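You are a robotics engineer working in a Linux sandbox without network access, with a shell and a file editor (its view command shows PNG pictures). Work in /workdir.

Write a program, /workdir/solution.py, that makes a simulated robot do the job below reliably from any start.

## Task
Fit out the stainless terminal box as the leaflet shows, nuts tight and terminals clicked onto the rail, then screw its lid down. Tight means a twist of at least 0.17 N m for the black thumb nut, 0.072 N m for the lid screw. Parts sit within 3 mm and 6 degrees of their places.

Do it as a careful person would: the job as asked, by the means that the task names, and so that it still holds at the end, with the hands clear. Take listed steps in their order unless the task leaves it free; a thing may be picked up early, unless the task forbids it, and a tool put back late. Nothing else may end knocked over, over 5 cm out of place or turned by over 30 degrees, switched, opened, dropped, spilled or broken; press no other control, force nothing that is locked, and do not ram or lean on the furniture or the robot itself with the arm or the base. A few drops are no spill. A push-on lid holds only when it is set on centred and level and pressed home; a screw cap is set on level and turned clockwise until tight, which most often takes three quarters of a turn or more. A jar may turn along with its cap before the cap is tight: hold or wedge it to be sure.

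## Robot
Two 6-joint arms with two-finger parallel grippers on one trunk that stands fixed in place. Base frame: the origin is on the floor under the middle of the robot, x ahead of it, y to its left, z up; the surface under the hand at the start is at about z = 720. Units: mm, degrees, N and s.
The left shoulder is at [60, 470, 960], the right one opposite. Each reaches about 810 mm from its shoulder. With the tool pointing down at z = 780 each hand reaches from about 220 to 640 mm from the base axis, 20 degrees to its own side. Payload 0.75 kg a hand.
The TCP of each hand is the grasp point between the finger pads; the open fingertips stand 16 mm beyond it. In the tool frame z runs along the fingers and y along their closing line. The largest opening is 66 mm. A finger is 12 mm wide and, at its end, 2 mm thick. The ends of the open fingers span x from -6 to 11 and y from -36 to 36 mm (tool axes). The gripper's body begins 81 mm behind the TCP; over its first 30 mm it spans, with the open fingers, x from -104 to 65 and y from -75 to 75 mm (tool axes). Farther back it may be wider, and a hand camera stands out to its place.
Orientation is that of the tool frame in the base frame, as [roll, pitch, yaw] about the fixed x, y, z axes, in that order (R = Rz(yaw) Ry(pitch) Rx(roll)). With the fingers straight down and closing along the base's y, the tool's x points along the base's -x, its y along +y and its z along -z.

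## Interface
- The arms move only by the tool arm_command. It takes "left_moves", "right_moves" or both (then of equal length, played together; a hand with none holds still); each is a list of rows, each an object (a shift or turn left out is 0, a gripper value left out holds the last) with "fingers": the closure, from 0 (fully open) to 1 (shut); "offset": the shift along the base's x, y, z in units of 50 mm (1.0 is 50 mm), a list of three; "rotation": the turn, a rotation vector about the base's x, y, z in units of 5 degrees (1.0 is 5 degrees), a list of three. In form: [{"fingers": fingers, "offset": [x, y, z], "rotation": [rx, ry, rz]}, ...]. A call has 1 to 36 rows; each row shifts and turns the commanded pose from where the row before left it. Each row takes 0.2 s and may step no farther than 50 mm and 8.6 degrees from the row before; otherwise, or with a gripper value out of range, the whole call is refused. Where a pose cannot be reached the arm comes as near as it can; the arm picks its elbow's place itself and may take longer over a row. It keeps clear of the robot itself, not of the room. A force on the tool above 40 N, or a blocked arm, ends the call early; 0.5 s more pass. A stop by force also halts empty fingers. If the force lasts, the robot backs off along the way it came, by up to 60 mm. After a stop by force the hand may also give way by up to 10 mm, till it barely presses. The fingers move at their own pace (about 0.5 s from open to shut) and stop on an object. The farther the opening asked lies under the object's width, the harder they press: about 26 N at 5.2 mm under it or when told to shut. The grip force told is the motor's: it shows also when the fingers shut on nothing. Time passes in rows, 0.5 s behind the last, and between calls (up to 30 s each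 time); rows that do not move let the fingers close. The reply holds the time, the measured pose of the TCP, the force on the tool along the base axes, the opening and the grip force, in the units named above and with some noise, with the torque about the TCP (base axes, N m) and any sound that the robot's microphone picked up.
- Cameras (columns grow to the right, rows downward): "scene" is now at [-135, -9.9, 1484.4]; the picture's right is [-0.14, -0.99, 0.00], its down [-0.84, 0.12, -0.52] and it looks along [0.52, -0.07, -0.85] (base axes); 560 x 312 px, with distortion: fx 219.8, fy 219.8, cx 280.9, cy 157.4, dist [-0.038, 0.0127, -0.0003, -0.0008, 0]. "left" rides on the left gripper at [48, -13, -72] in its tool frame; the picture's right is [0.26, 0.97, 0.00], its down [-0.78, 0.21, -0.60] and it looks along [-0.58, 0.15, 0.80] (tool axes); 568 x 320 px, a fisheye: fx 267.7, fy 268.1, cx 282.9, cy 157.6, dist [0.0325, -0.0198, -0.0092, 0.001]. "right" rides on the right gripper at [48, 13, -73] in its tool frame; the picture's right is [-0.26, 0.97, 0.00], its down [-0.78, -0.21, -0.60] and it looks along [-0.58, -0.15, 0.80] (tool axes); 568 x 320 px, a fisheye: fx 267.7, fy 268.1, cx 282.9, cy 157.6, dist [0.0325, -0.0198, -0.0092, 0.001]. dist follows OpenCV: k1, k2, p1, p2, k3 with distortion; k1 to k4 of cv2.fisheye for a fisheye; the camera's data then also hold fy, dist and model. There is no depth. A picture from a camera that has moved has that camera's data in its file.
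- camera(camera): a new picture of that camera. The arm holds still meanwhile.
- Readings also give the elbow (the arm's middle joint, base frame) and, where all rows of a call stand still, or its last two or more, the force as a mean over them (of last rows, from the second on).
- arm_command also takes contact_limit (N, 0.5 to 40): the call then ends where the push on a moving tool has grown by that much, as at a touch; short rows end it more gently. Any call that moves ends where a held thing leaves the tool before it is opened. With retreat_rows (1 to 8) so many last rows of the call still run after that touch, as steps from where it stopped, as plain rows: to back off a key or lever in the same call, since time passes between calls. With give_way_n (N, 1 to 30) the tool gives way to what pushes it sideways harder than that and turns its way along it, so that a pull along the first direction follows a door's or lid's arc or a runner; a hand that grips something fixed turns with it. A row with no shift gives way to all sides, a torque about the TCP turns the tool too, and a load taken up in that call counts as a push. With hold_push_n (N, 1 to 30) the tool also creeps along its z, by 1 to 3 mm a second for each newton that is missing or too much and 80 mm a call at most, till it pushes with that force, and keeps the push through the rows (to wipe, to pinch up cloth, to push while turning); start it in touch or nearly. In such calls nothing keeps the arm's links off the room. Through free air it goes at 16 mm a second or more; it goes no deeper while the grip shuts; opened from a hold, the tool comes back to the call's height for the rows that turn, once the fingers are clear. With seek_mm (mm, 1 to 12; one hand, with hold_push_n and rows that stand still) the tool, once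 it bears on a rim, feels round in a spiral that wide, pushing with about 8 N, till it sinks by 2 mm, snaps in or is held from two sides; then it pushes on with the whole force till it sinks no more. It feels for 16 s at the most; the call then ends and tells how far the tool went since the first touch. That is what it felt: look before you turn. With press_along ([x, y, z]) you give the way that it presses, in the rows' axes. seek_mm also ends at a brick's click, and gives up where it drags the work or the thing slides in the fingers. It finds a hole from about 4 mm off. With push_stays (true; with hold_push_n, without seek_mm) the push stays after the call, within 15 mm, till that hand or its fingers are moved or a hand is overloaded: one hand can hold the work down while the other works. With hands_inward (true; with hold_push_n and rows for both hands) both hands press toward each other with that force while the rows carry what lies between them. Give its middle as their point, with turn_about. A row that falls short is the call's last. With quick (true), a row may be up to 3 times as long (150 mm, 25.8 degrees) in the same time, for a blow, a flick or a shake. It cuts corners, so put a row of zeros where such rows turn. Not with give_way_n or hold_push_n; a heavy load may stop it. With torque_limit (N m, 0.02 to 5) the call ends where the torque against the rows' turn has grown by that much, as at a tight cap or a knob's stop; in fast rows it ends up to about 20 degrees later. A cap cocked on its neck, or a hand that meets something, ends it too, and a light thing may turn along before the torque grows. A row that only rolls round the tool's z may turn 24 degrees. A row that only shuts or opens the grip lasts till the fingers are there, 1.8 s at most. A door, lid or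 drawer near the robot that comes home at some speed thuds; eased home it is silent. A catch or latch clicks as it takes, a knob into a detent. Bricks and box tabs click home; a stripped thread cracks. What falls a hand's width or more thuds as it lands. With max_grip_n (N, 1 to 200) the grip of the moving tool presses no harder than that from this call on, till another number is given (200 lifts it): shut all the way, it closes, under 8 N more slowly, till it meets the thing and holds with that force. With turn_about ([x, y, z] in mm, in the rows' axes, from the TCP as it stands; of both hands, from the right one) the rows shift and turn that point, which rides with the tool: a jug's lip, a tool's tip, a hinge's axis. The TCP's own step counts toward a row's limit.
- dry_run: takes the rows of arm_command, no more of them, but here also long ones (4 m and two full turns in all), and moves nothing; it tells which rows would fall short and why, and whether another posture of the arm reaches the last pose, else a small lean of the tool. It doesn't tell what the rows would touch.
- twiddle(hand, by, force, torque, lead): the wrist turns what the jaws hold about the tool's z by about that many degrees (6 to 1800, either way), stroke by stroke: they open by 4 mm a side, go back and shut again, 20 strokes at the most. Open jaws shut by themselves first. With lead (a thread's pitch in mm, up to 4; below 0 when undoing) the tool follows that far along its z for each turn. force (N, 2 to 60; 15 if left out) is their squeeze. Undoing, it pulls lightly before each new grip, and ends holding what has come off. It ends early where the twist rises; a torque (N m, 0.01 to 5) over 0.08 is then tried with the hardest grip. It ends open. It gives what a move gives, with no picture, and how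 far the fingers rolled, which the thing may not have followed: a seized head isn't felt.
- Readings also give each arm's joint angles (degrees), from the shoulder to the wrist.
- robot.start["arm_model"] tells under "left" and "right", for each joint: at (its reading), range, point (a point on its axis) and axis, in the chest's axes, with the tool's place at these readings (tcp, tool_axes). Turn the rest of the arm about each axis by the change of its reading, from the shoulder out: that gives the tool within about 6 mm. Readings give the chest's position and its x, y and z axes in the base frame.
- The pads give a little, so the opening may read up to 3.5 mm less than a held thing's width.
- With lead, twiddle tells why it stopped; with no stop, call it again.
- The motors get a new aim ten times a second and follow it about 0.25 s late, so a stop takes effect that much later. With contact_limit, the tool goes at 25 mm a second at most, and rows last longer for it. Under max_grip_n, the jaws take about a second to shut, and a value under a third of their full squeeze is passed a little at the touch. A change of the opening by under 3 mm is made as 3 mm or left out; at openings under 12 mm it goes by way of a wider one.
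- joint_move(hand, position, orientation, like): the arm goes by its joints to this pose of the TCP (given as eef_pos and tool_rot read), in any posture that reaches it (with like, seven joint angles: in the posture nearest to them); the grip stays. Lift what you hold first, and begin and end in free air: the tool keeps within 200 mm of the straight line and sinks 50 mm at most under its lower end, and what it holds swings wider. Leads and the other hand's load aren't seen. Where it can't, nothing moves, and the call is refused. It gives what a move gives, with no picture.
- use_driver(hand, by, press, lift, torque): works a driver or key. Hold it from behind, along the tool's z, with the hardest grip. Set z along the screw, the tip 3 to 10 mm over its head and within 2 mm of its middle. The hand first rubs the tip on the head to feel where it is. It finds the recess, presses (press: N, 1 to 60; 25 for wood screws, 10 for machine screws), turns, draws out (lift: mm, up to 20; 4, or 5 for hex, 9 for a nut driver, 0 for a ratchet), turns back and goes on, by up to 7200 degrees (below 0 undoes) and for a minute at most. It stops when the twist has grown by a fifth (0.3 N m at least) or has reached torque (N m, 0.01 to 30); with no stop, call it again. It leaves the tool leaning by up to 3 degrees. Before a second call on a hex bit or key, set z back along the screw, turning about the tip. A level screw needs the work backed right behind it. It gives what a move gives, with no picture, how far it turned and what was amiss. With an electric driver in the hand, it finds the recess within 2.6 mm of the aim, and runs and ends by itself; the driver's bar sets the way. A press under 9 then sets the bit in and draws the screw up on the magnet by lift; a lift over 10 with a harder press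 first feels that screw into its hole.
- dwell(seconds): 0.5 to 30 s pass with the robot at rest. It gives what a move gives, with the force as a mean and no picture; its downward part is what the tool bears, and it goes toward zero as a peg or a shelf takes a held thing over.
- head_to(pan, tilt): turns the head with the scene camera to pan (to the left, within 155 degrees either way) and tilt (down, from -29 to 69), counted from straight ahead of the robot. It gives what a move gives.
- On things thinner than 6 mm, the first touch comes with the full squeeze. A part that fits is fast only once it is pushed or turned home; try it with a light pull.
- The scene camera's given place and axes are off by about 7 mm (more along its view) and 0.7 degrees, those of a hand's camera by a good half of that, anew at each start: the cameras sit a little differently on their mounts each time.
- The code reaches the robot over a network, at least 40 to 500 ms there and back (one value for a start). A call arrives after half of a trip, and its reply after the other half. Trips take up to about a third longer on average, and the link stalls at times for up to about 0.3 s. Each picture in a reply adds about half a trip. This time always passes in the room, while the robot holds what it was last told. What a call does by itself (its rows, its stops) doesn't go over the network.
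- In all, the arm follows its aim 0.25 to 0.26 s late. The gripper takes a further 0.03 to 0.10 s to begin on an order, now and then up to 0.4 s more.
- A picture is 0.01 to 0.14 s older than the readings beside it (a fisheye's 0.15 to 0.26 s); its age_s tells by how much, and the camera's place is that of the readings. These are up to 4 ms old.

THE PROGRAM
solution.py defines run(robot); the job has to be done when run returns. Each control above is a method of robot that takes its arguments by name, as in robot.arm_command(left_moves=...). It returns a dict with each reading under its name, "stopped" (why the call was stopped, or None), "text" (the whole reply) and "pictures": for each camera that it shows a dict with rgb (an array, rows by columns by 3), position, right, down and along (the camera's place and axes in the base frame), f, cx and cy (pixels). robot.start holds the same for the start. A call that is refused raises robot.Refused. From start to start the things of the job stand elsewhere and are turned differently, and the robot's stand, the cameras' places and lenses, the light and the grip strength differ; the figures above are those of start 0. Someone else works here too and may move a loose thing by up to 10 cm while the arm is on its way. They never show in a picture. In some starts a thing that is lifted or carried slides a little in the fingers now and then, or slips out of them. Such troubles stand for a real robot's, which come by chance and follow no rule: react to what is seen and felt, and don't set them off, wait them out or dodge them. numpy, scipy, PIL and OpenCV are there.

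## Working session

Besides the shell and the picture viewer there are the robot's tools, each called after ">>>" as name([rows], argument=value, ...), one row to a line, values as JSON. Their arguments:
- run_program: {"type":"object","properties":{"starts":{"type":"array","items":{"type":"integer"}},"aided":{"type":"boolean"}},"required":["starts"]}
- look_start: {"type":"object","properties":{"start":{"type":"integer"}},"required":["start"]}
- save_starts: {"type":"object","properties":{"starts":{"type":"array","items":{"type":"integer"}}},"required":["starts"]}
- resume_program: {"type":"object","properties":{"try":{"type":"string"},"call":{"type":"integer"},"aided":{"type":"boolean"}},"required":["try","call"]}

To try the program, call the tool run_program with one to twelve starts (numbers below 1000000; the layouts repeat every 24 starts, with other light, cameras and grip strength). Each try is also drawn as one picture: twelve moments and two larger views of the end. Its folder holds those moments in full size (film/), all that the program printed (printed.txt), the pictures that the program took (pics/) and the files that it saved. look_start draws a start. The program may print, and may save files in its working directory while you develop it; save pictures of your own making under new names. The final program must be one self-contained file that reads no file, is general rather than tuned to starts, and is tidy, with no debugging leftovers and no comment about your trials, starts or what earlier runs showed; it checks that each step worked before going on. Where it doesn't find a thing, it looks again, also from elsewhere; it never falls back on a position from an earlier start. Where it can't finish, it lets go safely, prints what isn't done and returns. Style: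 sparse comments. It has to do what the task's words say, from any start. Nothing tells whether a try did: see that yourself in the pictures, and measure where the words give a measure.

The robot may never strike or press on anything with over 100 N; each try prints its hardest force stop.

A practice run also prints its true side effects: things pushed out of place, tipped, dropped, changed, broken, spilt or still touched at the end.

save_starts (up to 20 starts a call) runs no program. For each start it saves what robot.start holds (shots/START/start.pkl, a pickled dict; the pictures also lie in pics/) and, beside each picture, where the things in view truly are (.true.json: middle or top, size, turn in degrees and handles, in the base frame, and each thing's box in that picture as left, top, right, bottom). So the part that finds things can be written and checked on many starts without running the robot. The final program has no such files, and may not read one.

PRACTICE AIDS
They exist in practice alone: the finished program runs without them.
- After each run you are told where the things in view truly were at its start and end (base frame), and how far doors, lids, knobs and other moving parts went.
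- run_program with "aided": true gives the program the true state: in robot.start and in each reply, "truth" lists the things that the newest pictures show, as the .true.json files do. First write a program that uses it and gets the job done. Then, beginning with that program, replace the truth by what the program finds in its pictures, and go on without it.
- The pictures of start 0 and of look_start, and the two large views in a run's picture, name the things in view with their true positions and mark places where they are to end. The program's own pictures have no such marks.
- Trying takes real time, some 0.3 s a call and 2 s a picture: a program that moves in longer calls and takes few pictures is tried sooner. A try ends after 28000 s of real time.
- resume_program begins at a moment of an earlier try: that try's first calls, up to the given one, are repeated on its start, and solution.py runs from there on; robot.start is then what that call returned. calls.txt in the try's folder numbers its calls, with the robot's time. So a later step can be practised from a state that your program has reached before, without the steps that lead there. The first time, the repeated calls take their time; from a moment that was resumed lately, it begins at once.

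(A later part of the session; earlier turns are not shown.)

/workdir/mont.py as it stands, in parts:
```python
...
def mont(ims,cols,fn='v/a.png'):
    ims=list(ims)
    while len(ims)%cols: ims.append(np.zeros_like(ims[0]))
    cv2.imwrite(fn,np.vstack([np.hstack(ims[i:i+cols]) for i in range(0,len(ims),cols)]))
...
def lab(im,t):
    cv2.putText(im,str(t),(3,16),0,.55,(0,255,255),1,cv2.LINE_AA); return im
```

```bash
cd /workdir && cat src/j_job.py harness.py exp5.py
```

```text
# ---------------------------------------------------------------- fitting the parts

class Seat:
    """Where a part belongs in a frame; it is let go at `release` and first meets its mate `entry` above that."""

    def __init__(self, frame, local, entry, clear, release=np.eye(4)):
        self.frame, self.local, self.entry, self.clear, self.release = frame, local, entry, clear, release

    def pose(self):
        return self.frame.pose() @ self.local @ self.release


class Job(Handler):
    def aim(self, arm, seat, height=0.0, aside=np.zeros(6)):
        return nudge(shift(z=height) @ seat.pose() @ arm.twin, aside) @ inv(arm.held.local)

    def height(self, thing, seat):
        return thing.pose()[2, 3] - seat.pose()[2, 3]

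    def offer(self, choices, seat, spare=11):
        """Brings a part to just above where it meets its mate."""
        twins = choices[0].kind.twins
        move = self.fetch(choices, lambda: [seat.pose() @ twin for twin in twins], spare)
        arm = move.arm
        arm.twin, arm.sounds = twins[move.place], ""
        if arm.held.kind is SCREW:
            self.gauge(arm)
        self.go(arm, arm.solve(self.aim(arm, seat, seat.clear)))
        self.recheck(arm, self.box)
        return arm

    def steer(self, arm, seat, height, aside=np.zeros(6), across=0.7, **options):
        thing = arm.held
        angle = np.clip(40 / thing.model.radius, 0.35, 2.0)
        return arm.settle(self.aim(arm, seat, height, aside), across, 2.0, (max(angle, 1), max(angle, 1), angle), thing.local[:3, 3], **options)

    def line_up(self, arm, seat, aside=np.zeros(6)):
        arm.line(self.aim(arm, seat, seat.entry + 6, aside), 10, learn=True)
        self.steer(arm, seat, seat.entry + 5, aside, 1.5, tries=2)
        self.recheck(arm, self.box)
        self.steer(arm, seat, seat.entry + 4, aside, learn=False)

    def wiggle(self, arm, seat, radius, press, turns=3, aside=np.zeros(6)):
        """Presses lightly and circles, so that a part on the rim of its hole drops in."""
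        thing = arm.held
        height, f = self.height(thing, seat), np.linspace(0, 1, 8 * turns + 1)[1:]
        r, a = radius * np.minimum(1.2 * f, 9 - 9 * f), 2 * np.pi * turns * f
        yaw = np.degrees(r / thing.model.radius) * np.sin(1.6 * a) * (thing.model.radius > 40)
        path = [self.aim(arm, seat, height, d + aside) for d in np.c_[r * np.cos(a), r * np.sin(a), np.zeros((len(f), 3)), yaw]]
        arm.follow(arm.solve(np.array(path)), push=-press * EZ)

    def lower(self, arm, seat, to, step=6, aside=np.zeros(6), pushes=(0, 1.2, 2.5)):
        """Goes down by steps, pushing a little where it sticks, and tells whether the part got so far."""
        thing, stuck = arm.held, 0
        for _ in range(20):
            before = self.height(thing, seat)
            if before < to + 0.7 or stuck == len(pushes):
                break
            goal = max(to - 1.5, before - step)
            q = arm.toward(self.aim(arm, seat, goal, aside), thing.local[:3, 3], np.array([0.7, 0.7, 1, 1, 1, 0.5]))
            arm.follow(np.linspace(arm.q, q, 3)[1:], push=np.outer((0.5, 1), -pushes[stuck] * EZ))
            stuck = stuck + 1 if before - self.height(thing, seat) < 0.25 * (before - goal) else 0
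        return self.height(thing, seat) < to + 0.7

    def work_down(self, arm, seat, to, radii, aside=np.zeros(6), slack=0.7):
        """Lowers the held part, with a wiggle wherever it is held up."""
        for radius in (*radii, None):
            self.lower(arm, seat, to, aside=aside)
            if self.height(arm.held, seat) < to + slack or arm.snapped():
                return True
            if radius:
                self.wiggle(arm, seat, radius, 1.0 if arm.held.kind is SCREW else 2.0, 2 + (radius > 3), aside)
        return False

    def insert(self, arm, seat, to, slack=2.0, aside=np.zeros(6), radii=(2.5, 4.5), tries=3):
        """Gets the held part past the rim of its mate and down to a height."""
        for _ in range(tries):
            self.line_up(arm, seat, aside)
            if self.work_down(arm, seat, max(to, seat.entry - 3.5), radii, aside) and self.work_down(arm, seat, to, (1.5, 3), aside, slack):
                return
        raise Trouble(f"the {arm.held} does not go in")

    def press(self, arm, forces):
        """Presses the held part down ever harder until it snaps in."""
        q = arm.q
        for force in forces:
            arm.follow([q] * 3, 1, push=np.outer((force - 4, force - 2, force), -EZ))
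            if arm.snapped():
                break
        arm.follow([arm.q] * 2, 1, push=np.outer((force / 2, 0.5), -EZ))

    def leave(self, arm, seat, opening, exact=0.7):
        thing = arm.held
        self.let_go(arm, seat.frame, opening)
        thing.local = thing.local @ inv(arm.twin)
        thing.loosen(spread(1, 1, 20, 10, 10, 2))
        thing.pin(seat.local, exact, exact, 1.5, 1, 1, exact)
        thing.fitted = True
        self.back_off(arm, thing)
        return thing

    def check(self, arm, thing, seat):
        """Looks whether the part lies in its seat; if it lies elsewhere, it counts as loose again."""
        thing.loosen(spread(1, 1, 1.5, *[60 / thing.model.radius] * 3))
        taken = []
        while not self.look(arm, [self.box, thing]).get(thing) and len(taken) < 3:
            _, q, _ = self.vantage([arm], apply(thing.pose(), thing.model.corners), 300 + thing.model.radius, taken)
            self.go(arm, q)
            taken.append(q)
            thing.loosen(spread(1.5, 1.5, 2, *[100 / thing.model.radius] * 3))
        off = gap(thing.within(seat.frame), seat.local)
        if np.linalg.norm(off[:3]) > 3.5 or np.linalg.norm(off[3:]) > 6:
            thing.fitted = False
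            raise Trouble(f"the {thing} does not lie in its place")

    def loose(self, things, colour=None):
        return [t for t in things if not t.fitted and colour in (None, t.colour)]

    def fit_plate(self):
        seat = Seat(self.box, shift(z=POST_TOP), 9, 60, shift(z=13) @ spin(x=5))
        arm = self.offer([self.plate], seat, 5)
        self.insert(arm, seat, -3, 7)
        self.check(arm, self.leave(arm, seat, 17), seat)

    def fit_rail(self):
        seat = Seat(self.box, shift(z=PLATE_TOP), STUD_TOP - PLATE_TOP, 45)
        arm = self.offer([self.rail], seat)
        self.insert(arm, seat, 0)
        self.press(arm, (6, 10))
        self.check(arm, self.leave(arm, seat, 43), seat)

    def start_nut(self, stud):
        seat = Seat(self.box, shift(*stud, RAIL_FLOOR), STUD_TOP - RAIL_FLOOR - 6.5, 34, shift(z=6.5))
        arm = self.offer(self.loose(self.nuts), seat, 7)
        self.insert(arm, seat, 0, 3)
        self.leave(arm, seat, 31, 0.3)

    def fit_terminal(self, place):
        seat = Seat(self.box, shift(ROW_PITCH * (place - 4), 0, RAIL_TOP - 5), 5, 43)
        arm = self.offer(self.loose(self.terminals, ROW[place]), seat)
        aside = np.r_[4.5 * self.box.pose()[:3, 0], 0, 0, 0]
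        self.steer(arm, seat, seat.clear - 4, aside, 1.5)
        self.insert(arm, seat, 0.5, 1.8, aside, (2, 3))
        for _ in range(4):
            self.steer(arm, seat, self.height(arm.held, seat), -0.1 * aside, 0.8, tries=2, learn=False, push=-EZ)
            self.recheck(arm, self.box)
            off = gap(arm.held.within(self.box), seat.local @ arm.twin)
            if np.linalg.norm(off[:2]) < 1.8 or arm.snapped():
                break
        if np.linalg.norm(off[:2]) < 2.7 and not arm.snapped():
            self.press(arm, (10, 14, 18, 23))
        if not arm.snapped():
            raise Trouble(f"the {arm.held} does not click onto the rail")
        self.look(arm, [self.box, self.leave(arm, seat, 59)])

    def fit_entry(self, x):
        seat = Seat(self.box, shift(x, -76.25, NOTCH_FLOOR), BOX_TOP - NOTCH_FLOOR, 48)
        arm = self.offer(self.loose(self.entries), seat)
        self.insert(arm, seat, 0)
        self.press(arm, (8, 14))
        self.check(arm, self.leave(arm, seat, 38), seat)

    def fit_lid(self):
        seat = Seat(self.box, shift(z=LID_SEAT), 7.5, 30)
        arm = self.offer([self.lid], seat)
        self.insert(arm, seat, 0)
        self.press(arm, (6, 12))
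        self.check(arm, self.leave(arm, seat, arm.grasp.opening), seat)

    def start_screw(self, hole):
        seat = Seat(self.lid, shift(*hole, LID_THICKNESS), 11.5, 26, shift(z=6))
        arm = self.offer(self.loose(self.screws), seat)
        self.insert(arm, seat, 0, 2.5, radii=(1.8, 3.5), tries=1)
        if not self.recheck(arm, self.lid):
            raise Trouble(f"the {arm.held} has tipped over")
        self.leave(arm, seat, 15, 0.3)

    def fastener(self, frame, local):
        """The nut or screw that was put at this place, if any."""
        place = (frame.pose() @ local)[:3, 3]
        return next((t for t in self.nuts + self.screws if t.fitted and np.linalg.norm(t.pose()[:3, 3] - place) < 20), None)

    def stroke(self, arm, path, bear, twist):
        """Grips, turns and lets go; tells whether the fingers held something, and whether it resisted with the twist."""
        opening, tight = arm.opening, False
        try:
            if twist:
                arm.follow(path[[0] * bear + [0]], 1, push=-1.5 * EZ, jaws=(bear, 0))
                arm.follow(path[1:], push=-1.5 * EZ, torque_limit=twist)
            else:
                arm.follow(np.r_[path[[0] * bear], path[1:]], push=-1.5 * EZ, jaws=(bear, 0))
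        except Trouble as trouble:
            if not twist or "torque" not in str(trouble):
                raise
            tight = True
        gripped = arm.width > 0.8 * (opening - 7)
        if tight:
            arm.jaws(opening)
            arm.anchor()
        back = np.r_[[arm.q], path[np.abs(path - arm.q).sum(1).argmin()::-1]]
        arm.follow(back, 1, push=0.7 * EZ * (bear > 0), learn=not bear, jaws=(1, opening))
        return gripped, tight and gripped

    def screw_down(self, frame, local, grasps, turns, twist, bear):
        """Turns a nut or screw clockwise, stroke by stroke, until it resists with this much twist."""
        thing = self.fastener(frame, local)
        terrain, opening = self.terrain(thing), grasps[0].width + 7
        cost, arm, grasp, first, last = best_stroke(terrain, self.arms, frame.pose() @ local, grasps, opening)
        if not np.isfinite(cost):
            raise Trouble(f"no room to turn the {thing}")
        span = first - last

        def tools():
            return np.array([frame.pose() @ local @ spin(z=a) @ grasp.tool for a in np.linspace(first, last, int(span / 7.6) + 2)])

        arm.opening = opening
        self.go(arm, self.hover(terrain, arm, tools()[0], 30))
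        self.look(arm, [self.box, frame])
        arm.line(shift(z=5) @ tools()[0], learn=True)
        stops = misses = 0
        while stops < len(twist) and misses < 4 and thing.turned * (1 - 6 / span) < 360 * (turns + 3):
            arm.settle(shift(z=bear / 2) @ tools()[0], 1.6, 1.5, 2.5, tries=3, learn=not bear)
            gripped, tight = self.stroke(arm, arm.solve(tools()), bear, twist[stops] * (thing.turned + span > 360 * turns))
            thing.turned, stops, misses = thing.turned + span * gripped, stops + tight, misses + (not gripped)
            if not gripped:
                self.look(arm, [self.box, frame])
        self.back_off(arm, thing, 35)
        if misses == 4 and not thing.turned:
            thing.forget()
        if misses == 4:
            raise Trouble(f"the fingers do not get hold of the {thing}")
        if not stops:
            print(f"A {thing} is turned in as far as the fingers can, but its twist was not felt.")

    def tighten_nut(self, stud):
        if not self.fastener(self.box, shift(*stud, RAIL_FLOOR)):
            self.start_nut(stud)
        self.screw_down(self.box, shift(*stud, RAIL_FLOOR), NUT_TURNING, 5.8, (0.15, 0.2, 0.3, 0.4), 0)

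    def tighten_screw(self, hole):
        if not self.fastener(self.lid, shift(*hole, LID_THICKNESS)):
            self.start_screw(hole)
        self.screw_down(self.lid, shift(*hole, LID_THICKNESS), SCREW_TURNING, 3.3, (0.05, 0.08, 0.12, 0.16), 3)

    def survey(self):
        self.begin()
        self.search(lambda: all(t.parent for t in self.parts), 380)

    def steps(self):
        yield "finding the parts", self.survey
        yield "the mounting plate", self.fit_plate
        yield "the rail", self.fit_rail
        for n, stud in enumerate(STUDS, 1):
            yield f"thumb nut {n}", partial(self.tighten_nut, stud)
        for n, colour in enumerate(ROW):
            yield f"terminal {n + 1} ({colour})", partial(self.fit_terminal, n)
        for n, x in enumerate(NOTCHES, 1):
            yield f"cable entry {n}", partial(self.fit_entry, x)
        yield "the lid", self.fit_lid
        for n, hole in enumerate(LID_HOLES, 1):
            yield f"lid screw {n}", partial(self.start_screw, hole)
        for n, hole in enumerate(LID_HOLES, 1):
            yield f"tightening lid screw {n}", partial(self.tighten_screw, hole)

    def attempt(self, step, tries=6):
        """Does a step, beginning anew after each trouble; tells whether it got done."""
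        for _ in range(tries):
            try:
                if self.box.parent:
                    self.recover()
                step()
                return True
            except (Trouble, self.robot.Refused, ValueError) as trouble:
                print(trouble)
        return False

    def work(self):
        steps = list(self.steps())
        while steps and self.attempt(steps[0][1]):
            steps.pop(0)
        if self.box.parent and not self.attempt(self.park, 3):
            for arm in self.arms:
                arm.jaws(66)
        print("Not done: " + ", ".join(name for name, _ in steps) if steps else "The box is fitted out and closed.")


def run(robot):
    Job(robot).work()
"""Development only: logging, overlays, saved states, watchdog."""
import os,sys,time,threading,pickle,io,traceback
import numpy as np, cv2
import job, dev
from job import *
T0=time.time(); LOG=None; R=None
def say(*a):
    LOG.write(f"{R.n} {R.t:.0f} "+' '.join(str(x) for x in a)+'\n'); LOG.flush()
def f1(v,n=1): return '['+' '.join(f'{x:.{n}f}' for x in np.ravel(v))+']'
class Spy:
    def __init__(s,robot,n=0): s.r=robot; s.start=robot.start; s.Refused=robot.Refused; s.n=n; s.t=0; s.rec=[]; s.pics=0; s.side=None
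    def __getattr__(s,name):
        fn=getattr(s.r,name)
        def call(**k):
            if time.time()-T0>s.limit: raise SystemExit('time limit')
            s.n+=1
            try: o=fn(**k)
            except s.Refused as e: say('REFUSED',name,str(e)[:200]); raise
            s.t=o.get('time',s.t); s.pics+=name=='camera'
            if name=='camera' and o.get('truth'):
                tr=o['truth']['things'] if isinstance(o['truth'],dict) else o['truth']
                tr=[u for u in tr if u['foot_top_z'][0]>721 and 'driver' not in u['name']]
                if tr: say('  TRUE',' | '.join(f"{u['name'][-9:]} {f1(u['centre'],0)} y{u['yaw']:.0f} t{u['tilt']}" for u in tr))
            if name!='camera':
                t=o.get('text','')
                extra=[l for l in t.split('\n') if l and not any(l.startswith(p) for p in ('time','left_','right_','chest','head','left joints','right joints')) and 'joints allow' not in l and 'stops so far' not in l]
                if extra or o.get('stopped'): say('  TEXT',name,o.get('stopped'),' / '.join(extra)[:400])
            return o
        return call
SHARED={id(v):k for k,v in vars(job).items() if isinstance(v,Kind)}
SHARED.update({id(v.model):k+'.model' for k,v in vars(job).items() if isinstance(v,Kind)})
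def dumps(b):
    f=io.BytesIO(); p=pickle.Pickler(f); p.persistent_id=lambda o:'robot' if o is b.robot else 'none' if o is getattr(b,'view',0) else SHARED.get(id(o)); 
    for v in b.lenses.values():
        for k in ('grid','blind'): v.__dict__.pop(k,None)
        v.image=v.rgb=v.source=None
    p.dump(b); return f.getvalue()
def loads(data,robot):
    u=pickle.Unpickler(io.BytesIO(data)); u.persistent_load=lambda k:robot if k=='robot' else None if k=='none' else eval(k,vars(job)); return u.load()
def save(b,tag=''):
    open(f'state_{R.n}.pkl','wb').write(dumps(b)); say('STATE',R.n,tag)
def wrap_method(cls,name,after=None,before=None):
    fn=getattr(cls,name)
    def w(self,*a,**k):
        if before: before(self,*a,**k)
        try: r=fn(self,*a,**k)
        except Trouble as e:
            if not getattr(e,'told',0): say('TROUBLE in',name,':',e); e.told=1
            raise
        if after: after(r,self,*a,**k)
        return r
    setattr(cls,name,w)
def lean(T): return f'{np.degrees(np.arcsin(T[2,0])):.0f}'
DUMPS=[0]
def install():
    study=Bench.study
    def st(b,view,first=(),find=False,strict=False):
        t=time.process_time(); data=dumps(b); was={id(u) for u in b.known()}; dev.tracks()
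        r=study(b,view,first,find,strict)
        new=[f'+{u}{f1(u.middle(),0)}' for u in b.known() if id(u) not in was]+[f'-{u}' for u in b.things if id(u) in was and u.parent is None]
        h=view.arm.held
        say(f'  look {view.arm.side[0]} {time.process_time()-t:.1f}s',dev.tracks()[:200],*new,('inhand '+f1(gap(h.local,inv(view.arm.grasp.tool)))) if h else '')
        cv2.imwrite(f'ov/{R.n:04d}.jpg',dev.draw(view,b),[cv2.IMWRITE_JPEG_QUALITY,80])
        if (ALL or not all(r.get(u) for u in first) or any(x[0]=='-' for x in new)) and DUMPS[0]<(400 if ALL else 40):
            DUMPS[0]+=1; pickle.dump((data,view.arm.side,view.source,[b.things.index(u) for u in first],find,strict),open(f'ov/{R.n:04d}.pkl','wb'))
        return r
    Bench.study=st
    init=View.__init__
    def vi(s,picture,*a,**k): init(s,picture,*a,**k); s.source=picture if s.rgb is not None and not isinstance(s,dict) else None
    View.__init__=vi
    send=Arm.send
    def sd(a,aims,*x,**k):
        q0=a.q
        try: send(a,aims,*x,**k)
        finally: R.rec.append((R.n,a.side,q0,np.array(aims[-1]),a.q,a.sag(a.q),a.lag.copy(),a.reply[a.side+'_ft_force'],a.reply[a.side+'_torque'],a.width,a.opening,a.load,len(aims)))
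    Arm.send=sd
    wrap_method(Arm,'line',lambda r,a,T,*x,**k:say('   line',f1(gap(a.pose(),T))))
    wrap_method(Arm,'settle',lambda r,a,T,*x,**k:say('   settle',r,f1(gap(a.pose(),T))))
    wrap_method(Arm,'jaws',lambda r,a,o,**k:say(f'   jaws {o:.1f} -> {a.width} {a.reply[a.side+"_grip_force"]}N'))
    wrap_method(Handler,'go',lambda r,b,a,q,*x,**k:say('  go',a.side[0],f1(q,0),f1(gap(a.pose(),a.poses(q)))))
    wrap_method(Handler,'pick',before=lambda b,t,m:say(f' PICK {t} {f1(t.middle(),0)} {m.arm.side} cost {m.cost:.1f} lean {lean(t.pose()@m.twin@m.grasp.approach)} w {m.grasp.width:.0f} final {m.final} square {m.grasp.square}'))
    wrap_method(Handler,'set_down',before=lambda b,a,p:say(f' SET {f1(p[:3,3],0)} lean {lean(p@a.grasp.tool)}'))
    wrap_method(Job,'lower',lambda r,b,a,s,to,*x,**k:say(f'  lower to {to:.1f}: {r} h {b.height(a.held,s):.1f}',f1(gap(a.held.pose(),s.pose()@a.twin))))
    wrap_method(Job,'wiggle',lambda r,b,a,s,*x,**k:say(f'  wiggle {x}: h {b.height(a.held,s):.1f}',f1(gap(a.held.pose(),s.pose()@a.twin))))
    for n in ('fetch','search','calibrate','locate','recover','lift_clear'): wrap_method(Handler,n)
    for n in ('insert',): wrap_method(Job,n)
    wrap_method(Job,'press',lambda r,b,a,f:say(f'  press {f}: {a.snapped()}'))
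    wrap_method(Job,'check',lambda r,b,a,t,s:say(f'  CHECK {t}',f1(gap(t.within(s.frame),s.local))))
    for n in [n for n in vars(Job) if n.startswith(('fit_','start_','tighten_'))]:
        wrap_method(Job,n,lambda r,b,*a,n=n:(say('DONE',n,*a,'lags',*[f1(u.lag[:,0],2) for u in b.arms]),save(b)),lambda b,*a,n=n:say('STEP',n,*a))
    bs=job.best_stroke
    def bs2(*a): r=bs(*a); say(f' STROKE {r[1].side} cost {r[0]:.1f} span {r[3]-r[4]} gcost {r[2].cost} lean {lean(r[2].tool)}'); return r
    job.best_stroke=bs2
    stroke=Job.stroke
    def st2(b,arm,path,bear,twist):
        n=len(R.rec); r=stroke(b,arm,path,bear,twist); u=[x for x in R.rec[n:] if x[10]==0][-1]; T=arm.poses(u[4])
        say(f'   stroke lim {twist:.2f} {r} tw {np.dot(u[8],T[:3,2]):.3f} Mz {u[8][2]:.3f} lag6 {(u[3]-u[4])[5]:.2f} w {u[9]} at {np.abs(path-u[4]).sum(1).argmin()}/{len(path)-1} low {corner(arm,T):.1f} back {corner(arm,arm.pose()):.1f}'); return r
    Job.stroke=st2
    wrap_method(Handler,'straddle',lambda r,b,a,s,g:say(f'  STRADDLE corner {corner(a,a.pose()):.1f} screw in tool',f1(gap(s.within(a.tool),inv(g.tool)))))
    wrap_method(Handler,'gauge',lambda r,b,a:say('  GAUGE',f1(gap(a.held.local,inv(a.grasp.tool))),f'like {b.likeness(b.view,a.held)} insert lean {np.degrees(np.arcsin(a.grasp.tool[2,0])):.0f}'))
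    wrap_method(Handler,'drag',lambda r,b,t:say(f' DRAGGED {t} to',f1(t.last_seen,0)),lambda b,t:say(f' DRAG {t}',f1(t.middle(),0)))
    wrap_method(Handler,'make_room',lambda r,b,t,*a:say(f' MAKE ROOM {t} {r}'))
    wrap_method(Job,'survey',lambda r,b:(say('missing',[str(u) for u in b.things if u.parent is None],dev.compare(b,dev.truth(START%24))),save(b,'surveyed')))
def corner(a,T): return apply(T,[(x,y*a.width/2,15.3) for x in (-1.2,8.9) for y in SIGNS])[:,2].min()-720
ALL=False
def main(robot,task,limit=1500,state=None,all_looks=False):
    global LOG,R,ALL,START
    ALL=all_looks
    t=threading.Timer(limit+200,lambda:os._exit(3)); t.daemon=True; t.start()
    os.makedirs('ov',exist_ok=True); LOG=open('log.txt','w'); R=Spy(robot,int(state.split('_')[-1][:-4]) if state else 0); R.limit=limit
    install(); n=int(os.getcwd().split('start')[-1].split('_')[0]); b=None; START=n
    try:
        b=loads(open('/workdir/runs/'+state,'rb').read(),R) if state else Job(R)
        task(b,n)
    except BaseException as e:
        say(traceback.format_exc()[-1500:]); print('ENDED:',repr(e)[:200])
        if b: save(b,'at the end')
    finally:
        t.cancel(); pickle.dump(R.rec,open('rec.pkl','wb')); print(f'calls {R.n} pics {R.pics} robot {R.t:.0f}s real {time.time()-T0:.0f}s cpu {time.process_time():.0f}s')
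from harness import *
def only_fetch(b,colour,near):
    c=[t for t in b.terminals if t.colour==colour]; far=[t for t in c if t.parent is not None and np.linalg.norm(t.middle()[:2]-near)<60]
    for t in c:
        if far and t not in far and t.parent is not None: t.fitted=True
    def step():
        say('STEP fetch',colour); T=b.box.pose()@shift(z=22)
        b.fetch(b.loose(c),lambda:[T@w for w in TERMINAL.twins]); say('DONE fetch',colour)
    b.attempt(step,3)
S=('the lid','screw')
PLAN={4:S,9:S,16:S,17:S,13:('plate','rail','nut'),21:('plate','rail','nut'),22:('plate','rail','nut')+S,14:('plate',)+S,0:('entry',)+S,7:S,10:S,1:('plate',)+S}
FETCH={7:[('blue',(595,-35)),('white',(601,99)),('green',(710,-400))],10:[('white',(596,-25))],1:[('white',(710,-394))]}
def task(b,n):
    b.attempt(b.survey,2)
    for f in FETCH.get(n,()): only_fetch(b,*f)
    for name,step in list(b.steps())[1:]:
        if any(p in name for p in PLAN[n]) and not b.attempt(step,3): say('GAVE UP',name); print('GAVE UP',name)
    say('ALL DONE')
```

```bash
cd /workdir && ls runs | tail -20; cat sm.py; ls runs/018_start17*/ ; grep -v "^[0-9]* [0-9]*    " runs/018_start17*/log.txt | cut -c1-220 | head -70
```

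```text
017_start18
017_start2
017_start3
017_start4
017_start5
017_start6
017_start8
017_start9
018_start0
018_start1
018_start10
018_start13
018_start14
018_start16
018_start17
018_start21
018_start22
018_start4
018_start7
018_start9
import sys,glob,re
# short summary of logs: sm.py RUN [pattern]
pat=sys.argv[2] if len(sys.argv)>2 else 'DONE|TROUBLE|GAVE|missing|Error|REFUSED|TEXT'
for f in sorted(glob.glob(f'runs/{sys.argv[1]}*/log.txt'),key=lambda f:int(f.split('start')[1].split('/')[0])):
    out=[re.sub(r'\s+',' ',l.split(' lags')[0].strip())[:int(sys.argv[3]) if len(sys.argv)>3 else 110] for l in open(f) if re.search(pat,l) and 'so far' not in l]
    print('##',f.split('/')[1],' ; '.join(out))
calls.txt
film
film.png
log.txt
ov
pics
printed.txt
rec.pkl
solution.py
state_75.pkl
7 20   go l [-33 36 61 -49 62 -115] [-0.8 -0.0 1.1 -0.0 -0.0 -0.2]
8 20   look l 1.7s fing 0.97/9/170 box 0.64/4/830 
9 26   go l [-51 38 56 -13 92 -57] [1.5 -0.1 -0.3 -0.0 -0.0 0.1]
10 26   look l 0.7s fing 0.99/0/170 box 0.71/8/782 
11 33   go l [-74 46 55 33 106 50] [-1.1 -1.8 1.4 -0.5 -0.1 -0.1]
12 33   look l 0.2s fing 0.99/0/170 box 0.84/8/743 
14 45   go r [42 28 66 34 82 89] [-0.1 1.6 0.7 0.1 0.1 -0.1]
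15 45   look r 1.4s fing 0.93/16/168 box 0.56/23/647 
16 51   go r [62 38 64 6 63 18] [2.9 -0.8 0.3 0.2 -0.2 0.1]
17 51   look r 0.6s fing 0.94/1/169 box! 0.20/13/852 
18 55   go r [53 43 54 4 87 -38] [-1.4 -0.0 0.4 -0.5 0.0 0.2]
19 55   look r 0.5s fing 0.95/1/169 box! 0.35/15/587 
20 62   go r [64 32 75 -32 31 -140] [0.0 -1.3 -3.2 -0.2 0.1 0.0]
21 62   look r 0.5s fing 0.98/1/168 box! 0.29/15/461 
22 66   go r [80 15 116 -52 49 -74] [-0.6 0.4 0.1 0.1 0.2 0.1]
23 66   look r 0.5s fing 0.94/1/169 box! 0.11/3/686 
24 70   go r [59 22 122 -101 27 -62] [0.0 -0.3 -0.2 0.2 -0.0 0.0]
25 70   look r 0.7s fing 1.00/1/169 box! 0.16/17/850 
27 82   go r [58 50 37 16 75 147] [-3.3 1.7 0.8 0.2 0.2 0.4]
28 82   look r 0.2s fing 0.87/0/169 box! 0.49/36/592 
28 82 TROUBLE in calibrate : the right camera does not make out the box
35 101   go l [-49 18 81 -21 40 -137] [-1.6 -1.4 -2.1 0.2 0.2 -0.1]
36 101   look l 0.1s fing 1.00/0/170 box 0.55/1/681 
37 105   go l [-46 16 91 -24 64 -79] [-0.9 0.9 -3.1 0.4 0.4 -0.2]
38 105   look l 0.1s fing 1.00/0/170 box 0.66/6/637 
39 110   go l [-62 35 63 10 91 6] [2.0 0.7 0.4 0.0 -0.0 -0.0]
40 110   look l 0.1s fing 0.99/0/170 box 0.80/3/901 
41 115   go l [-70 37 72 46 80 86] [0.7 0.0 -1.6 -0.2 -0.0 -0.1]
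42 115   look l 0.1s fing 0.99/0/170 box 0.77/2/580 
43 120   go l [-35 15 94 -16 69 83] [-1.1 -1.9 -1.3 -0.0 0.3 -0.0]
44 120   look l 0.1s fing 0.95/0/170 box 0.83/3/723 
45 127   go l [-49 51 34 -24 97 -110] [1.4 0.8 1.9 0.0 -0.1 0.0]
46 127   look l 0.1s fing 0.98/0/170 box 0.75/3/615 
47 131   go l [-45 43 34 -19 115 -51] [-0.1 -0.6 -1.7 0.1 0.0 -0.1]
48 131   look l 0.1s fing 0.98/0/170 box 0.81/3/584 
48 131 TROUBLE in calibrate : the left camera does not make out the box
48 131 STEP fit_lid
48 131  PICK lid [486 415 738] left cost 0.1 lean -5 w 15 final True square True
49 136   go l [-4 28 102 -9 49 74] [1.1 1.1 -2.1 -0.1 -0.2 -0.0]
50 136   look l 3.6s fing 1.00/0/170 lid 0.94/10/282 box 0.94/3/120 mount 0.99/3/105 lid s 0.75/0/31 +lid screw[532 72 723] 
58 154   go l [-51 54 42 -5 80 37] [-0.9 -1.9 4.1 -0.2 -0.4 -0.3]
59 154   TRUE nless lid [414 -2 838] y-90 t0
59 154   look l 0.4s lid 0.91/6/162 drive 0.87/1/49 inhand [-1.2 -0.1 0.2 -0.2 -0.8 -0.1]
63 159   TRUE nless lid [414 2 815] y-90 t0
63 159   look l 0.4s lid 0.90/5/161 drive 0.86/1/41 screw 0.95/1/38 inhand [-1.2 -0.1 0.2 -0.2 -0.8 -0.1]
66 163   lower to 4.0: True h 3.3 [-0.0 0.2 3.3 0.2 -0.3 0.1]
69 167   lower to 0.0: True h 0.6 [0.7 -0.9 0.6 0.0 -0.4 0.1]
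72 171   press (6, 12): False
75 174   TRUE nless lid [415 -1 804] y-90 t0
75 174   look l 0.3s fing 1.00/2/168 lid 0.93/3/180 drive 0.87/0/102 screw 0.90/1/76 
75 174   CHECK lid [0.9 -0.0 0.7 0.3 -0.0 0.2]
75 174 DONE fit_lid lags [-0.07 -0.06 -0.02 0.10 0.09 -0.13] [-0.02 -0.09 0.14 0.00 -0.08 -0.10]
75 174 STATE 75 
75 174 STEP start_screw (-108, 63)
75 174  MAKE ROOM lid screw False
75 174  DRAG lid screw [532 72 723]
75 174 STEP start_screw (-108, 63)
75 174  MAKE ROOM lid screw False
75 174  DRAG lid screw [532 72 723]
75 174 STEP start_screw (-108, 63)
75 174  MAKE ROOM lid screw False
75 174  DRAG lid screw [532 72 723]
75 174 GAVE UP lid screw 1
75 174 STEP start_screw (108, -63)
75 174  MAKE ROOM lid screw False
75 174  DRAG lid screw [532 72 723]
75 174 STEP start_screw (108, -63)
75 174  MAKE ROOM lid screw False
75 174  DRAG lid screw [532 72 723]
75 174 STEP start_screw (108, -63)
```

```bash
cd /workdir && cat dev.py h1.py h2.py z2.py smoke.py p1c.py | head -230
```

```text
import pickle,time
from data import *
def draw(view,bench,z=2,flip=True):
    im=cv2.resize(view.rgb[...,::-1],None,fx=z,fy=z,interpolation=cv2.INTER_CUBIC)
    items=[(t.model,t,bench.screens(view,t)) for t in bench.known() if view.faces(t)]+[(m,f,[]) for m,f in view.screens[:1]]
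    for m,f,sc in items:
        P,D,o=edge_points(view,m,f.pose(),sc)
        for u,s in zip(view.project(apply(f.pose(),P)),o): cv2.circle(im,tuple(np.round(((u+.5)*z-.5)*16).astype(int)),8,(0,0,255) if s else (0,255,255),-1,cv2.LINE_AA,4)
    return np.ascontiguousarray(im[::-1,::-1]) if view.fisheye and flip else im
class Fake:
    def __init__(s,n): s.start=pickle.load(open(f'/workdir/shots/{n}/start.pkl','rb'))
    def camera(s,camera): return {'pictures':{camera:s.next}}
def feed(b,arm,p):
    b.robot.next=p; arm.moved(backward(shift(*-arm.shoulder)@camera_pose(p)@inv(arm.nominal_mount)))
NAME={'mounting plate':'mounting plate','terminal rail':'rail','cable entry':'cable entry','stainless lid':'lid','black thumb nut':'thumb nut','fuse terminal':'red terminal','end stop':'white terminal','stainless case':'box'}
def compare(b,tr):
    out=[]
    for t in tr:
        n=NAME.get(t['name'],t['name']); c=[u for u in b.known() if str(u)==n]
        if not c: out.append(f'MISS {n}{t["centre"]}'); continue
        u=min(c,key=lambda u:np.linalg.norm(u.middle()-t['centre'])); d=np.linalg.norm((u.middle()-t['centre']))
        if d>5: out.append(f'{n}{t["centre"]} off {d:.0f}')
    return out
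import job
FITS=[]
_obs=job.Fit.__init__
def _fit(s,view,T,points,*a,**k):
    _obs(s,view,T,points,*a,**k); FITS.append((s.quality,s.oddness,len(points[0]),s.d))
job.Fit.__init__=_fit
_track=job.track
TRACKS=[]
def _tr(view,frame,model,*a,**k):
    FITS.clear(); r=_track(view,frame,model,*a,**k)
    if FITS:
        f=max(FITS,key=lambda f:f[0]-.004*f[1]); TRACKS.append(f"{str(frame)[:5] if hasattr(frame,'kind') else 'fing'}{'' if r else '!'} {f[0]:.2f}/{f[1]:.0f}/{f[2]}")
    FITS.clear(); return r
job.track=_tr
def tracks():
    s=' '.join(TRACKS); TRACKS.clear(); return s
import sys,glob,json,pickle,io,os
os.chdir('/workdir')
import harness
from harness import *
def pic(run,n):
    k=sorted(glob.glob(f'runs/{run}/ov/*.jpg')).index(f'runs/{run}/ov/{int(n):04d}.jpg')
    f=[p for p in sorted(glob.glob(f'runs/{run}/pics/*.png')) if 'scene' not in p and not p.split('/')[-1].startswith('000')][k]
    d=json.load(open(f[:-4]+'.json')); d['rgb']=cv2.imread(f)[...,::-1].copy(); return d,('left' if 'left' in f else 'right')
def state(run,n):
    fs=sorted(glob.glob(f'runs/{run}/state_*.pkl'),key=lambda f:int(f.split('_')[-1][:-4])); f=next((f for f in fs if int(f.split('_')[-1][:-4])>=n),fs[-1])
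    return loads(open(f,'rb').read(),None)
if __name__=='__main__':
  tiles=[]
  for a in sys.argv[1:]:
    run,n=a.split(':'); p,side=pic(run,n); b=state(run,int(n)); arm=next(x for x in b.arms if x.side==side)
    bel=Belief(); w=Frame(bel); tool=Frame(bel,w); cam=Frame(bel,tool,arm.camera.local,spread(.1,.03))
    s=Frame(bel,tool,inv(arm.grasp.tool),spread(1.3,.3,1.3,2,10,2))
    v=View(p,cam,[(finger_model(8.0),tool)])
    def draw():
        c=v.project(TIP).astype(int); x0,y0=np.clip(c-50,0,v.size-100); im=cv2.resize(v.rgb[y0:y0+100,x0:x0+100,::-1],None,fx=3.2,fy=3.2,interpolation=cv2.INTER_CUBIC); im=(255*(im/255)**.6).astype(np.uint8); raw=im.copy()
        for m,f,sc in ((SCREW.model,s,[]),(finger_model(8.0),tool,[])):
            P,D,o=edge_points(v,m,f.pose(),sc)
            for u,q in zip(v.project(apply(f.pose(),P)),o): cv2.circle(im,tuple(np.round(((u-(x0,y0)+.5)*3.2-.5)*16).astype(int)),10,(0,0,255) if m is SCREW.model else (0,255,0),-1,cv2.LINE_AA,4)
        return raw[::-1,::-1],im[::-1,::-1]
    raw,a0=draw(); dev.tracks(); r=job.track(v,s,SCREW.model,v.screens,0.36,keep=6); _,a1=draw()
    print(a,r,dev.tracks(),f1(gap(s.local,inv(arm.grasp.tool))),'head in tool',f1(apply(inv(arm.grasp.tool),(0,0,2))),'axis',f1(arm.grasp.tool[2,:3],2))
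    tiles.append(np.vstack([raw,a0,a1]))
  cv2.imwrite('v/a.png',np.hstack(tiles))
from h1 import *
from dev import feed,Fake,compare,truth
def cmp2(b,tr):
    out=[]; d0=np.zeros(3)
    for t in tr:
        n=dev.NAME.get(t['name'],t['name']); c=[u for u in b.known() if str(u)==n]
        if not c: out.append(f'MISS {n}'); continue
        d=min(np.linalg.norm(u.middle()-t['centre']) for u in c)
        if d>14: out.append(f'{n}{t["centre"]} off {d:.0f}')
    return out
if os.environ.get('OLD'):
    ob=Bench.off_bench; bl=job.blobs
    def ob2(b,v):
        m=np.zeros(v.blind.shape,np.uint8)
        if v.tones[1].any(): cv2.fillConvexPoly(m, cv2.convexHull(cv2.findNonZero(v.tones[1].astype(np.uint8))), 1)
        job.blobs=lambda e,h,l:bl(e*m,h,l); return m<0
    Bench.off_bench=ob2
for run in sys.argv[1:]:
    s=int(run.split('start')[1]); f=min(glob.glob(f'runs/{run}/state_*.pkl'),key=lambda f:int(f.split('_')[-1][:-4])); N=int(f.split('_')[-1][:-4])
    b=loads(open(f,'rb').read(),Fake(s%24)); before=[str(t) for t in b.parts if t.parent is None]
    for t in b.parts: t.forget()
    f=[p for p in sorted(glob.glob(f'runs/{run}/pics/*scene.png'))][-1]; d=json.load(open(f[:-4]+'.json')); d['rgb']=cv2.imread(f)[...,::-1].copy()
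    b.overview(d); first=[str(t) for t in b.parts[:3] if t.parent is None]
    for n in sorted(int(x[-8:-4]) for x in glob.glob(f'runs/{run}/ov/*.jpg')):
        if n>N: break
        p,side=pic(run,n); arm=next(a for a in b.arms if a.side==side); feed(b,arm,p); arm.width=66.; b.look(arm,find=True)
    print(run,'overview missed',first,'now',[str(t) for t in b.parts if t.parent is None],cmp2(b,truth(s%24)),flush=True)
import sys,cv2,glob,json,numpy as np
from mont import *
run=sys.argv[1]; P=np.array(eval(sys.argv[2])); ims=[]
for f in sorted(glob.glob(f'runs/{run}/pics/*.json')):
    c=json.load(open(f)); d=P-c['position']; d=d/np.linalg.norm(d)
    if d@c['along']>.72 and abs(d@c['down'])<.5:
        im=cv2.imread(f[:-4]+'png'); im=im if 'scene' in f else im[::-1,::-1].copy(); ims.append(lab(cv2.resize(im,(568,320)),f.split('/')[-1]+str(np.round(c['position']))))
mont(ims[:9],3)
# runs the whole flow on an ideal arm, without pictures
from p1 import *
import collections
W=[None]
def send(a,aims,openings,**k):
    aims=np.array(aims)
    if not np.isfinite(aims).all(): raise Trouble('out of reach')
    a.rows(aims,openings); a.opening=openings[-1]; a.aim=aims[-1]; q=a.aim-a.sag(a.aim); q=a.aim-a.sag(q); d=q-a.q
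    a.joints.set(a.q+np.sign(d)*np.maximum(np.abs(d)-a.lag[:,1],0)*(np.abs(d)>0)); a.width=max(a.opening,W[0] or 0) if a.opening==0 else a.opening
    if a.held is not None and a.held.kind is TERMINAL and B.pressing: a.sounds+='snap'
    if 'torque_limit' in k: raise Trouble('torque')
Arm.send=send; Arm.anchor=lambda a:setattr(a,'anchored',True); Arm.learn=lambda *a:None
class Dry(Job):
    pressing=False
    def look(s,arm,first=(),**k): return collections.defaultdict(lambda:True,{t:True for t in s.things})
    def pick(s,t,m): W[0]=m.grasp.width; Job.pick(s,t,m)
    def screw_down(s,f,l,g,*a): W[0]=g[0].width; Job.screw_down(s,f,l,g,1,*a[1:])
    def press(s,*a): s.pressing=True; Job.press(s,*a); s.pressing=False
    def survey(s): pass
    def drag(s,t):
        Job.drag(s,t); t.reset(s.world,shift(*(t.last_seen-apply(s.was,t.model.middle))[:2])@s.was,spread(0,0))
    def free_up(s,t,*a): s.was=t.pose(); Job.free_up(s,t,*a)
    def check(s,*a): pass
    def set_down(s,a,p): t=a.held; Job.set_down(s,a,p)
for s in map(int,sys.argv[1:]):
    B=staged(s,Dry); B.robot.Refused=KeyError; t0=time.time(); x,y=BOXES[s]
    for t,(dx,dy,a) in zip(B.screws,((120,-240,10),(125,-290,100),(40,-230,200),(40,-300,300),(130,-200,50))): t.reset(B.world,shift(x+dx,y+dy,TABLE)@spin(z=a)@SCREW.rests[0],spread(0,0))
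    for a in B.arms: a.joints.set(a.home.copy()); a.aim=a.q+a.sag(a.q)
    B.work(); print(s,time.time()-t0,flush=True)
from p1 import *
class Dry(Job):
    def __init__(s,r): Bench.__init__(s,r); s.random=np.random.default_rng(0); s.txt=''
    def pick(s,t,m):
        t.local=t.local@m.twin; A=t.pose()@m.grasp.approach; s.t=t; t.handled=True
        s.txt+=f"{str(t)[:3]}[{m.cost:.0f}]{m.arm.side[0].upper()}{'' if m.grasp.square else f'*r{np.degrees(np.arcsin(A[2,1])):.0f}/'}{np.degrees(np.arcsin(A[2,0])):.0f} "
    def set_down(s,a,P): s.t.local=P; s.txt+=f'>{P[:2,3].round()} '
    def locate(s,c): pass
    def drag(s,t):
        c,a,T,way=plan_drag(s.terrain(t),s.arms,t,s.random)
        if not np.isfinite(c): raise Trouble(f'no drag {t.middle().round()}')
        s.txt+=f'DRAG{t.middle()[:2].round()}{a.side[0]}{way[:2].round()}c{c:.0f}t{np.degrees(np.arccos(-T[2,2])):.0f} '; t.local=shift(*way)@t.local
def seats(b):
    yield [b.plate],shift(z=22)@spin(x=5),5,shift(z=9)
    yield [b.rail],shift(z=12),11,None
    for x,y in STUDS: yield b.nuts,shift(x,y,20),7,shift(x,y,13.5)
    for i,c in enumerate(ROW): yield [t for t in b.terminals if t.colour==c],shift(-52+13*i,0,22),11,None
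    for x in NOTCHES: yield b.entries,shift(x,-76.25,39.4),11,None
    yield [b.lid],shift(z=66),11,None
for s in map(int,sys.argv[1:]):
    b=staged(s,Dry); t0=time.time(); out=[]
    for ch,L,spare,end in seats(b):
        ch=[t for t in ch if t.parent is not None and not t.fitted]; b.txt=''
        if not ch: continue
        try: b.fetch(ch,lambda:[b.box.pose()@L@w for w in ch[0].kind.twins],spare); th=b.t
        except Trouble as e: b.txt+=f'FAIL {e}'; th=ch[0]
        th.reset(b.box,L if end is None else end,spread(0,0)); th.fitted=True
        if th.kind is NUT:
            c,a,g,*y=best_stroke(b.terrain(th),b.arms,th.pose(),NUT_TURNING,31)
            if not y[0]-y[-1]>50 or not c<9: out.append(f'nutstroke {c:.0f} {y[0]-y[-1]}')
        if any(w in b.txt for w in ('FAIL','*','DRAG')) or th.kind.mass>.05 and '>' in b.txt: out.append(b.txt.strip())
    for h in LID_HOLES:
        T=b.lid.pose()@shift(*h,LID_THICKNESS); c,a,g,*y=best_stroke(b.terrain(),b.arms,T,SCREW_TURNING,15)
        e=rating(b.terrain(),b.arms,T@shift(z=6)@np.array(ANY_TURN),[g for g in SCREW.grasps if .6<abs(g.tool[2,0])<.88]).min()
        if not y[0]-y[-1]>50 or not c<9 or not e<9: out.append(f'screw {h} stroke {c:.0f} {y[0]-y[-1]} insert {e:.0f}')
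    print(s,round(time.time()-t0),' | '.join(out),flush=True)
```

```bash
cd /workdir && cat mont.py; python - <<'E'
import cv2
from mont import *
ims=[lab(cv2.resize(cv2.imread(f'runs/018_start17/ov/{n:04d}.jpg'),(852,480)),str(n)) for n in (15,17,19,28)]
mont(ims,2)
E
ls runs/018_start17/ov
```

```text
import sys,pickle,cv2,numpy as np
def pics(log): return [(i,c,p) for i,(n,k,o) in enumerate(log) for c,p in o.get('pictures',{}).items()]
def mont(ims,cols,fn='v/a.png'):
    ims=list(ims)
    while len(ims)%cols: ims.append(np.zeros_like(ims[0]))
    cv2.imwrite(fn,np.vstack([np.hstack(ims[i:i+cols]) for i in range(0,len(ims),cols)]))
def bgr(p,flip=True):
    a=p['rgb'][...,::-1]
    return np.ascontiguousarray(a[::-1,::-1] if flip else a)
def lab(im,t):
    cv2.putText(im,str(t),(3,16),0,.55,(0,255,255),1,cv2.LINE_AA); return im
0008.jpg
0010.jpg
0012.jpg
0015.jpg
0017.jpg
0017.pkl
0019.jpg
0019.pkl
0021.jpg
0021.pkl
0023.jpg
0023.pkl
0025.jpg
0025.pkl
0028.jpg
0028.pkl
0036.jpg
0038.jpg
0040.jpg
0042.jpg
0044.jpg
0046.jpg
0048.jpg
0050.jpg
0059.jpg
0059.pkl
0063.jpg
0063.pkl
0075.jpg
0075.pkl
```

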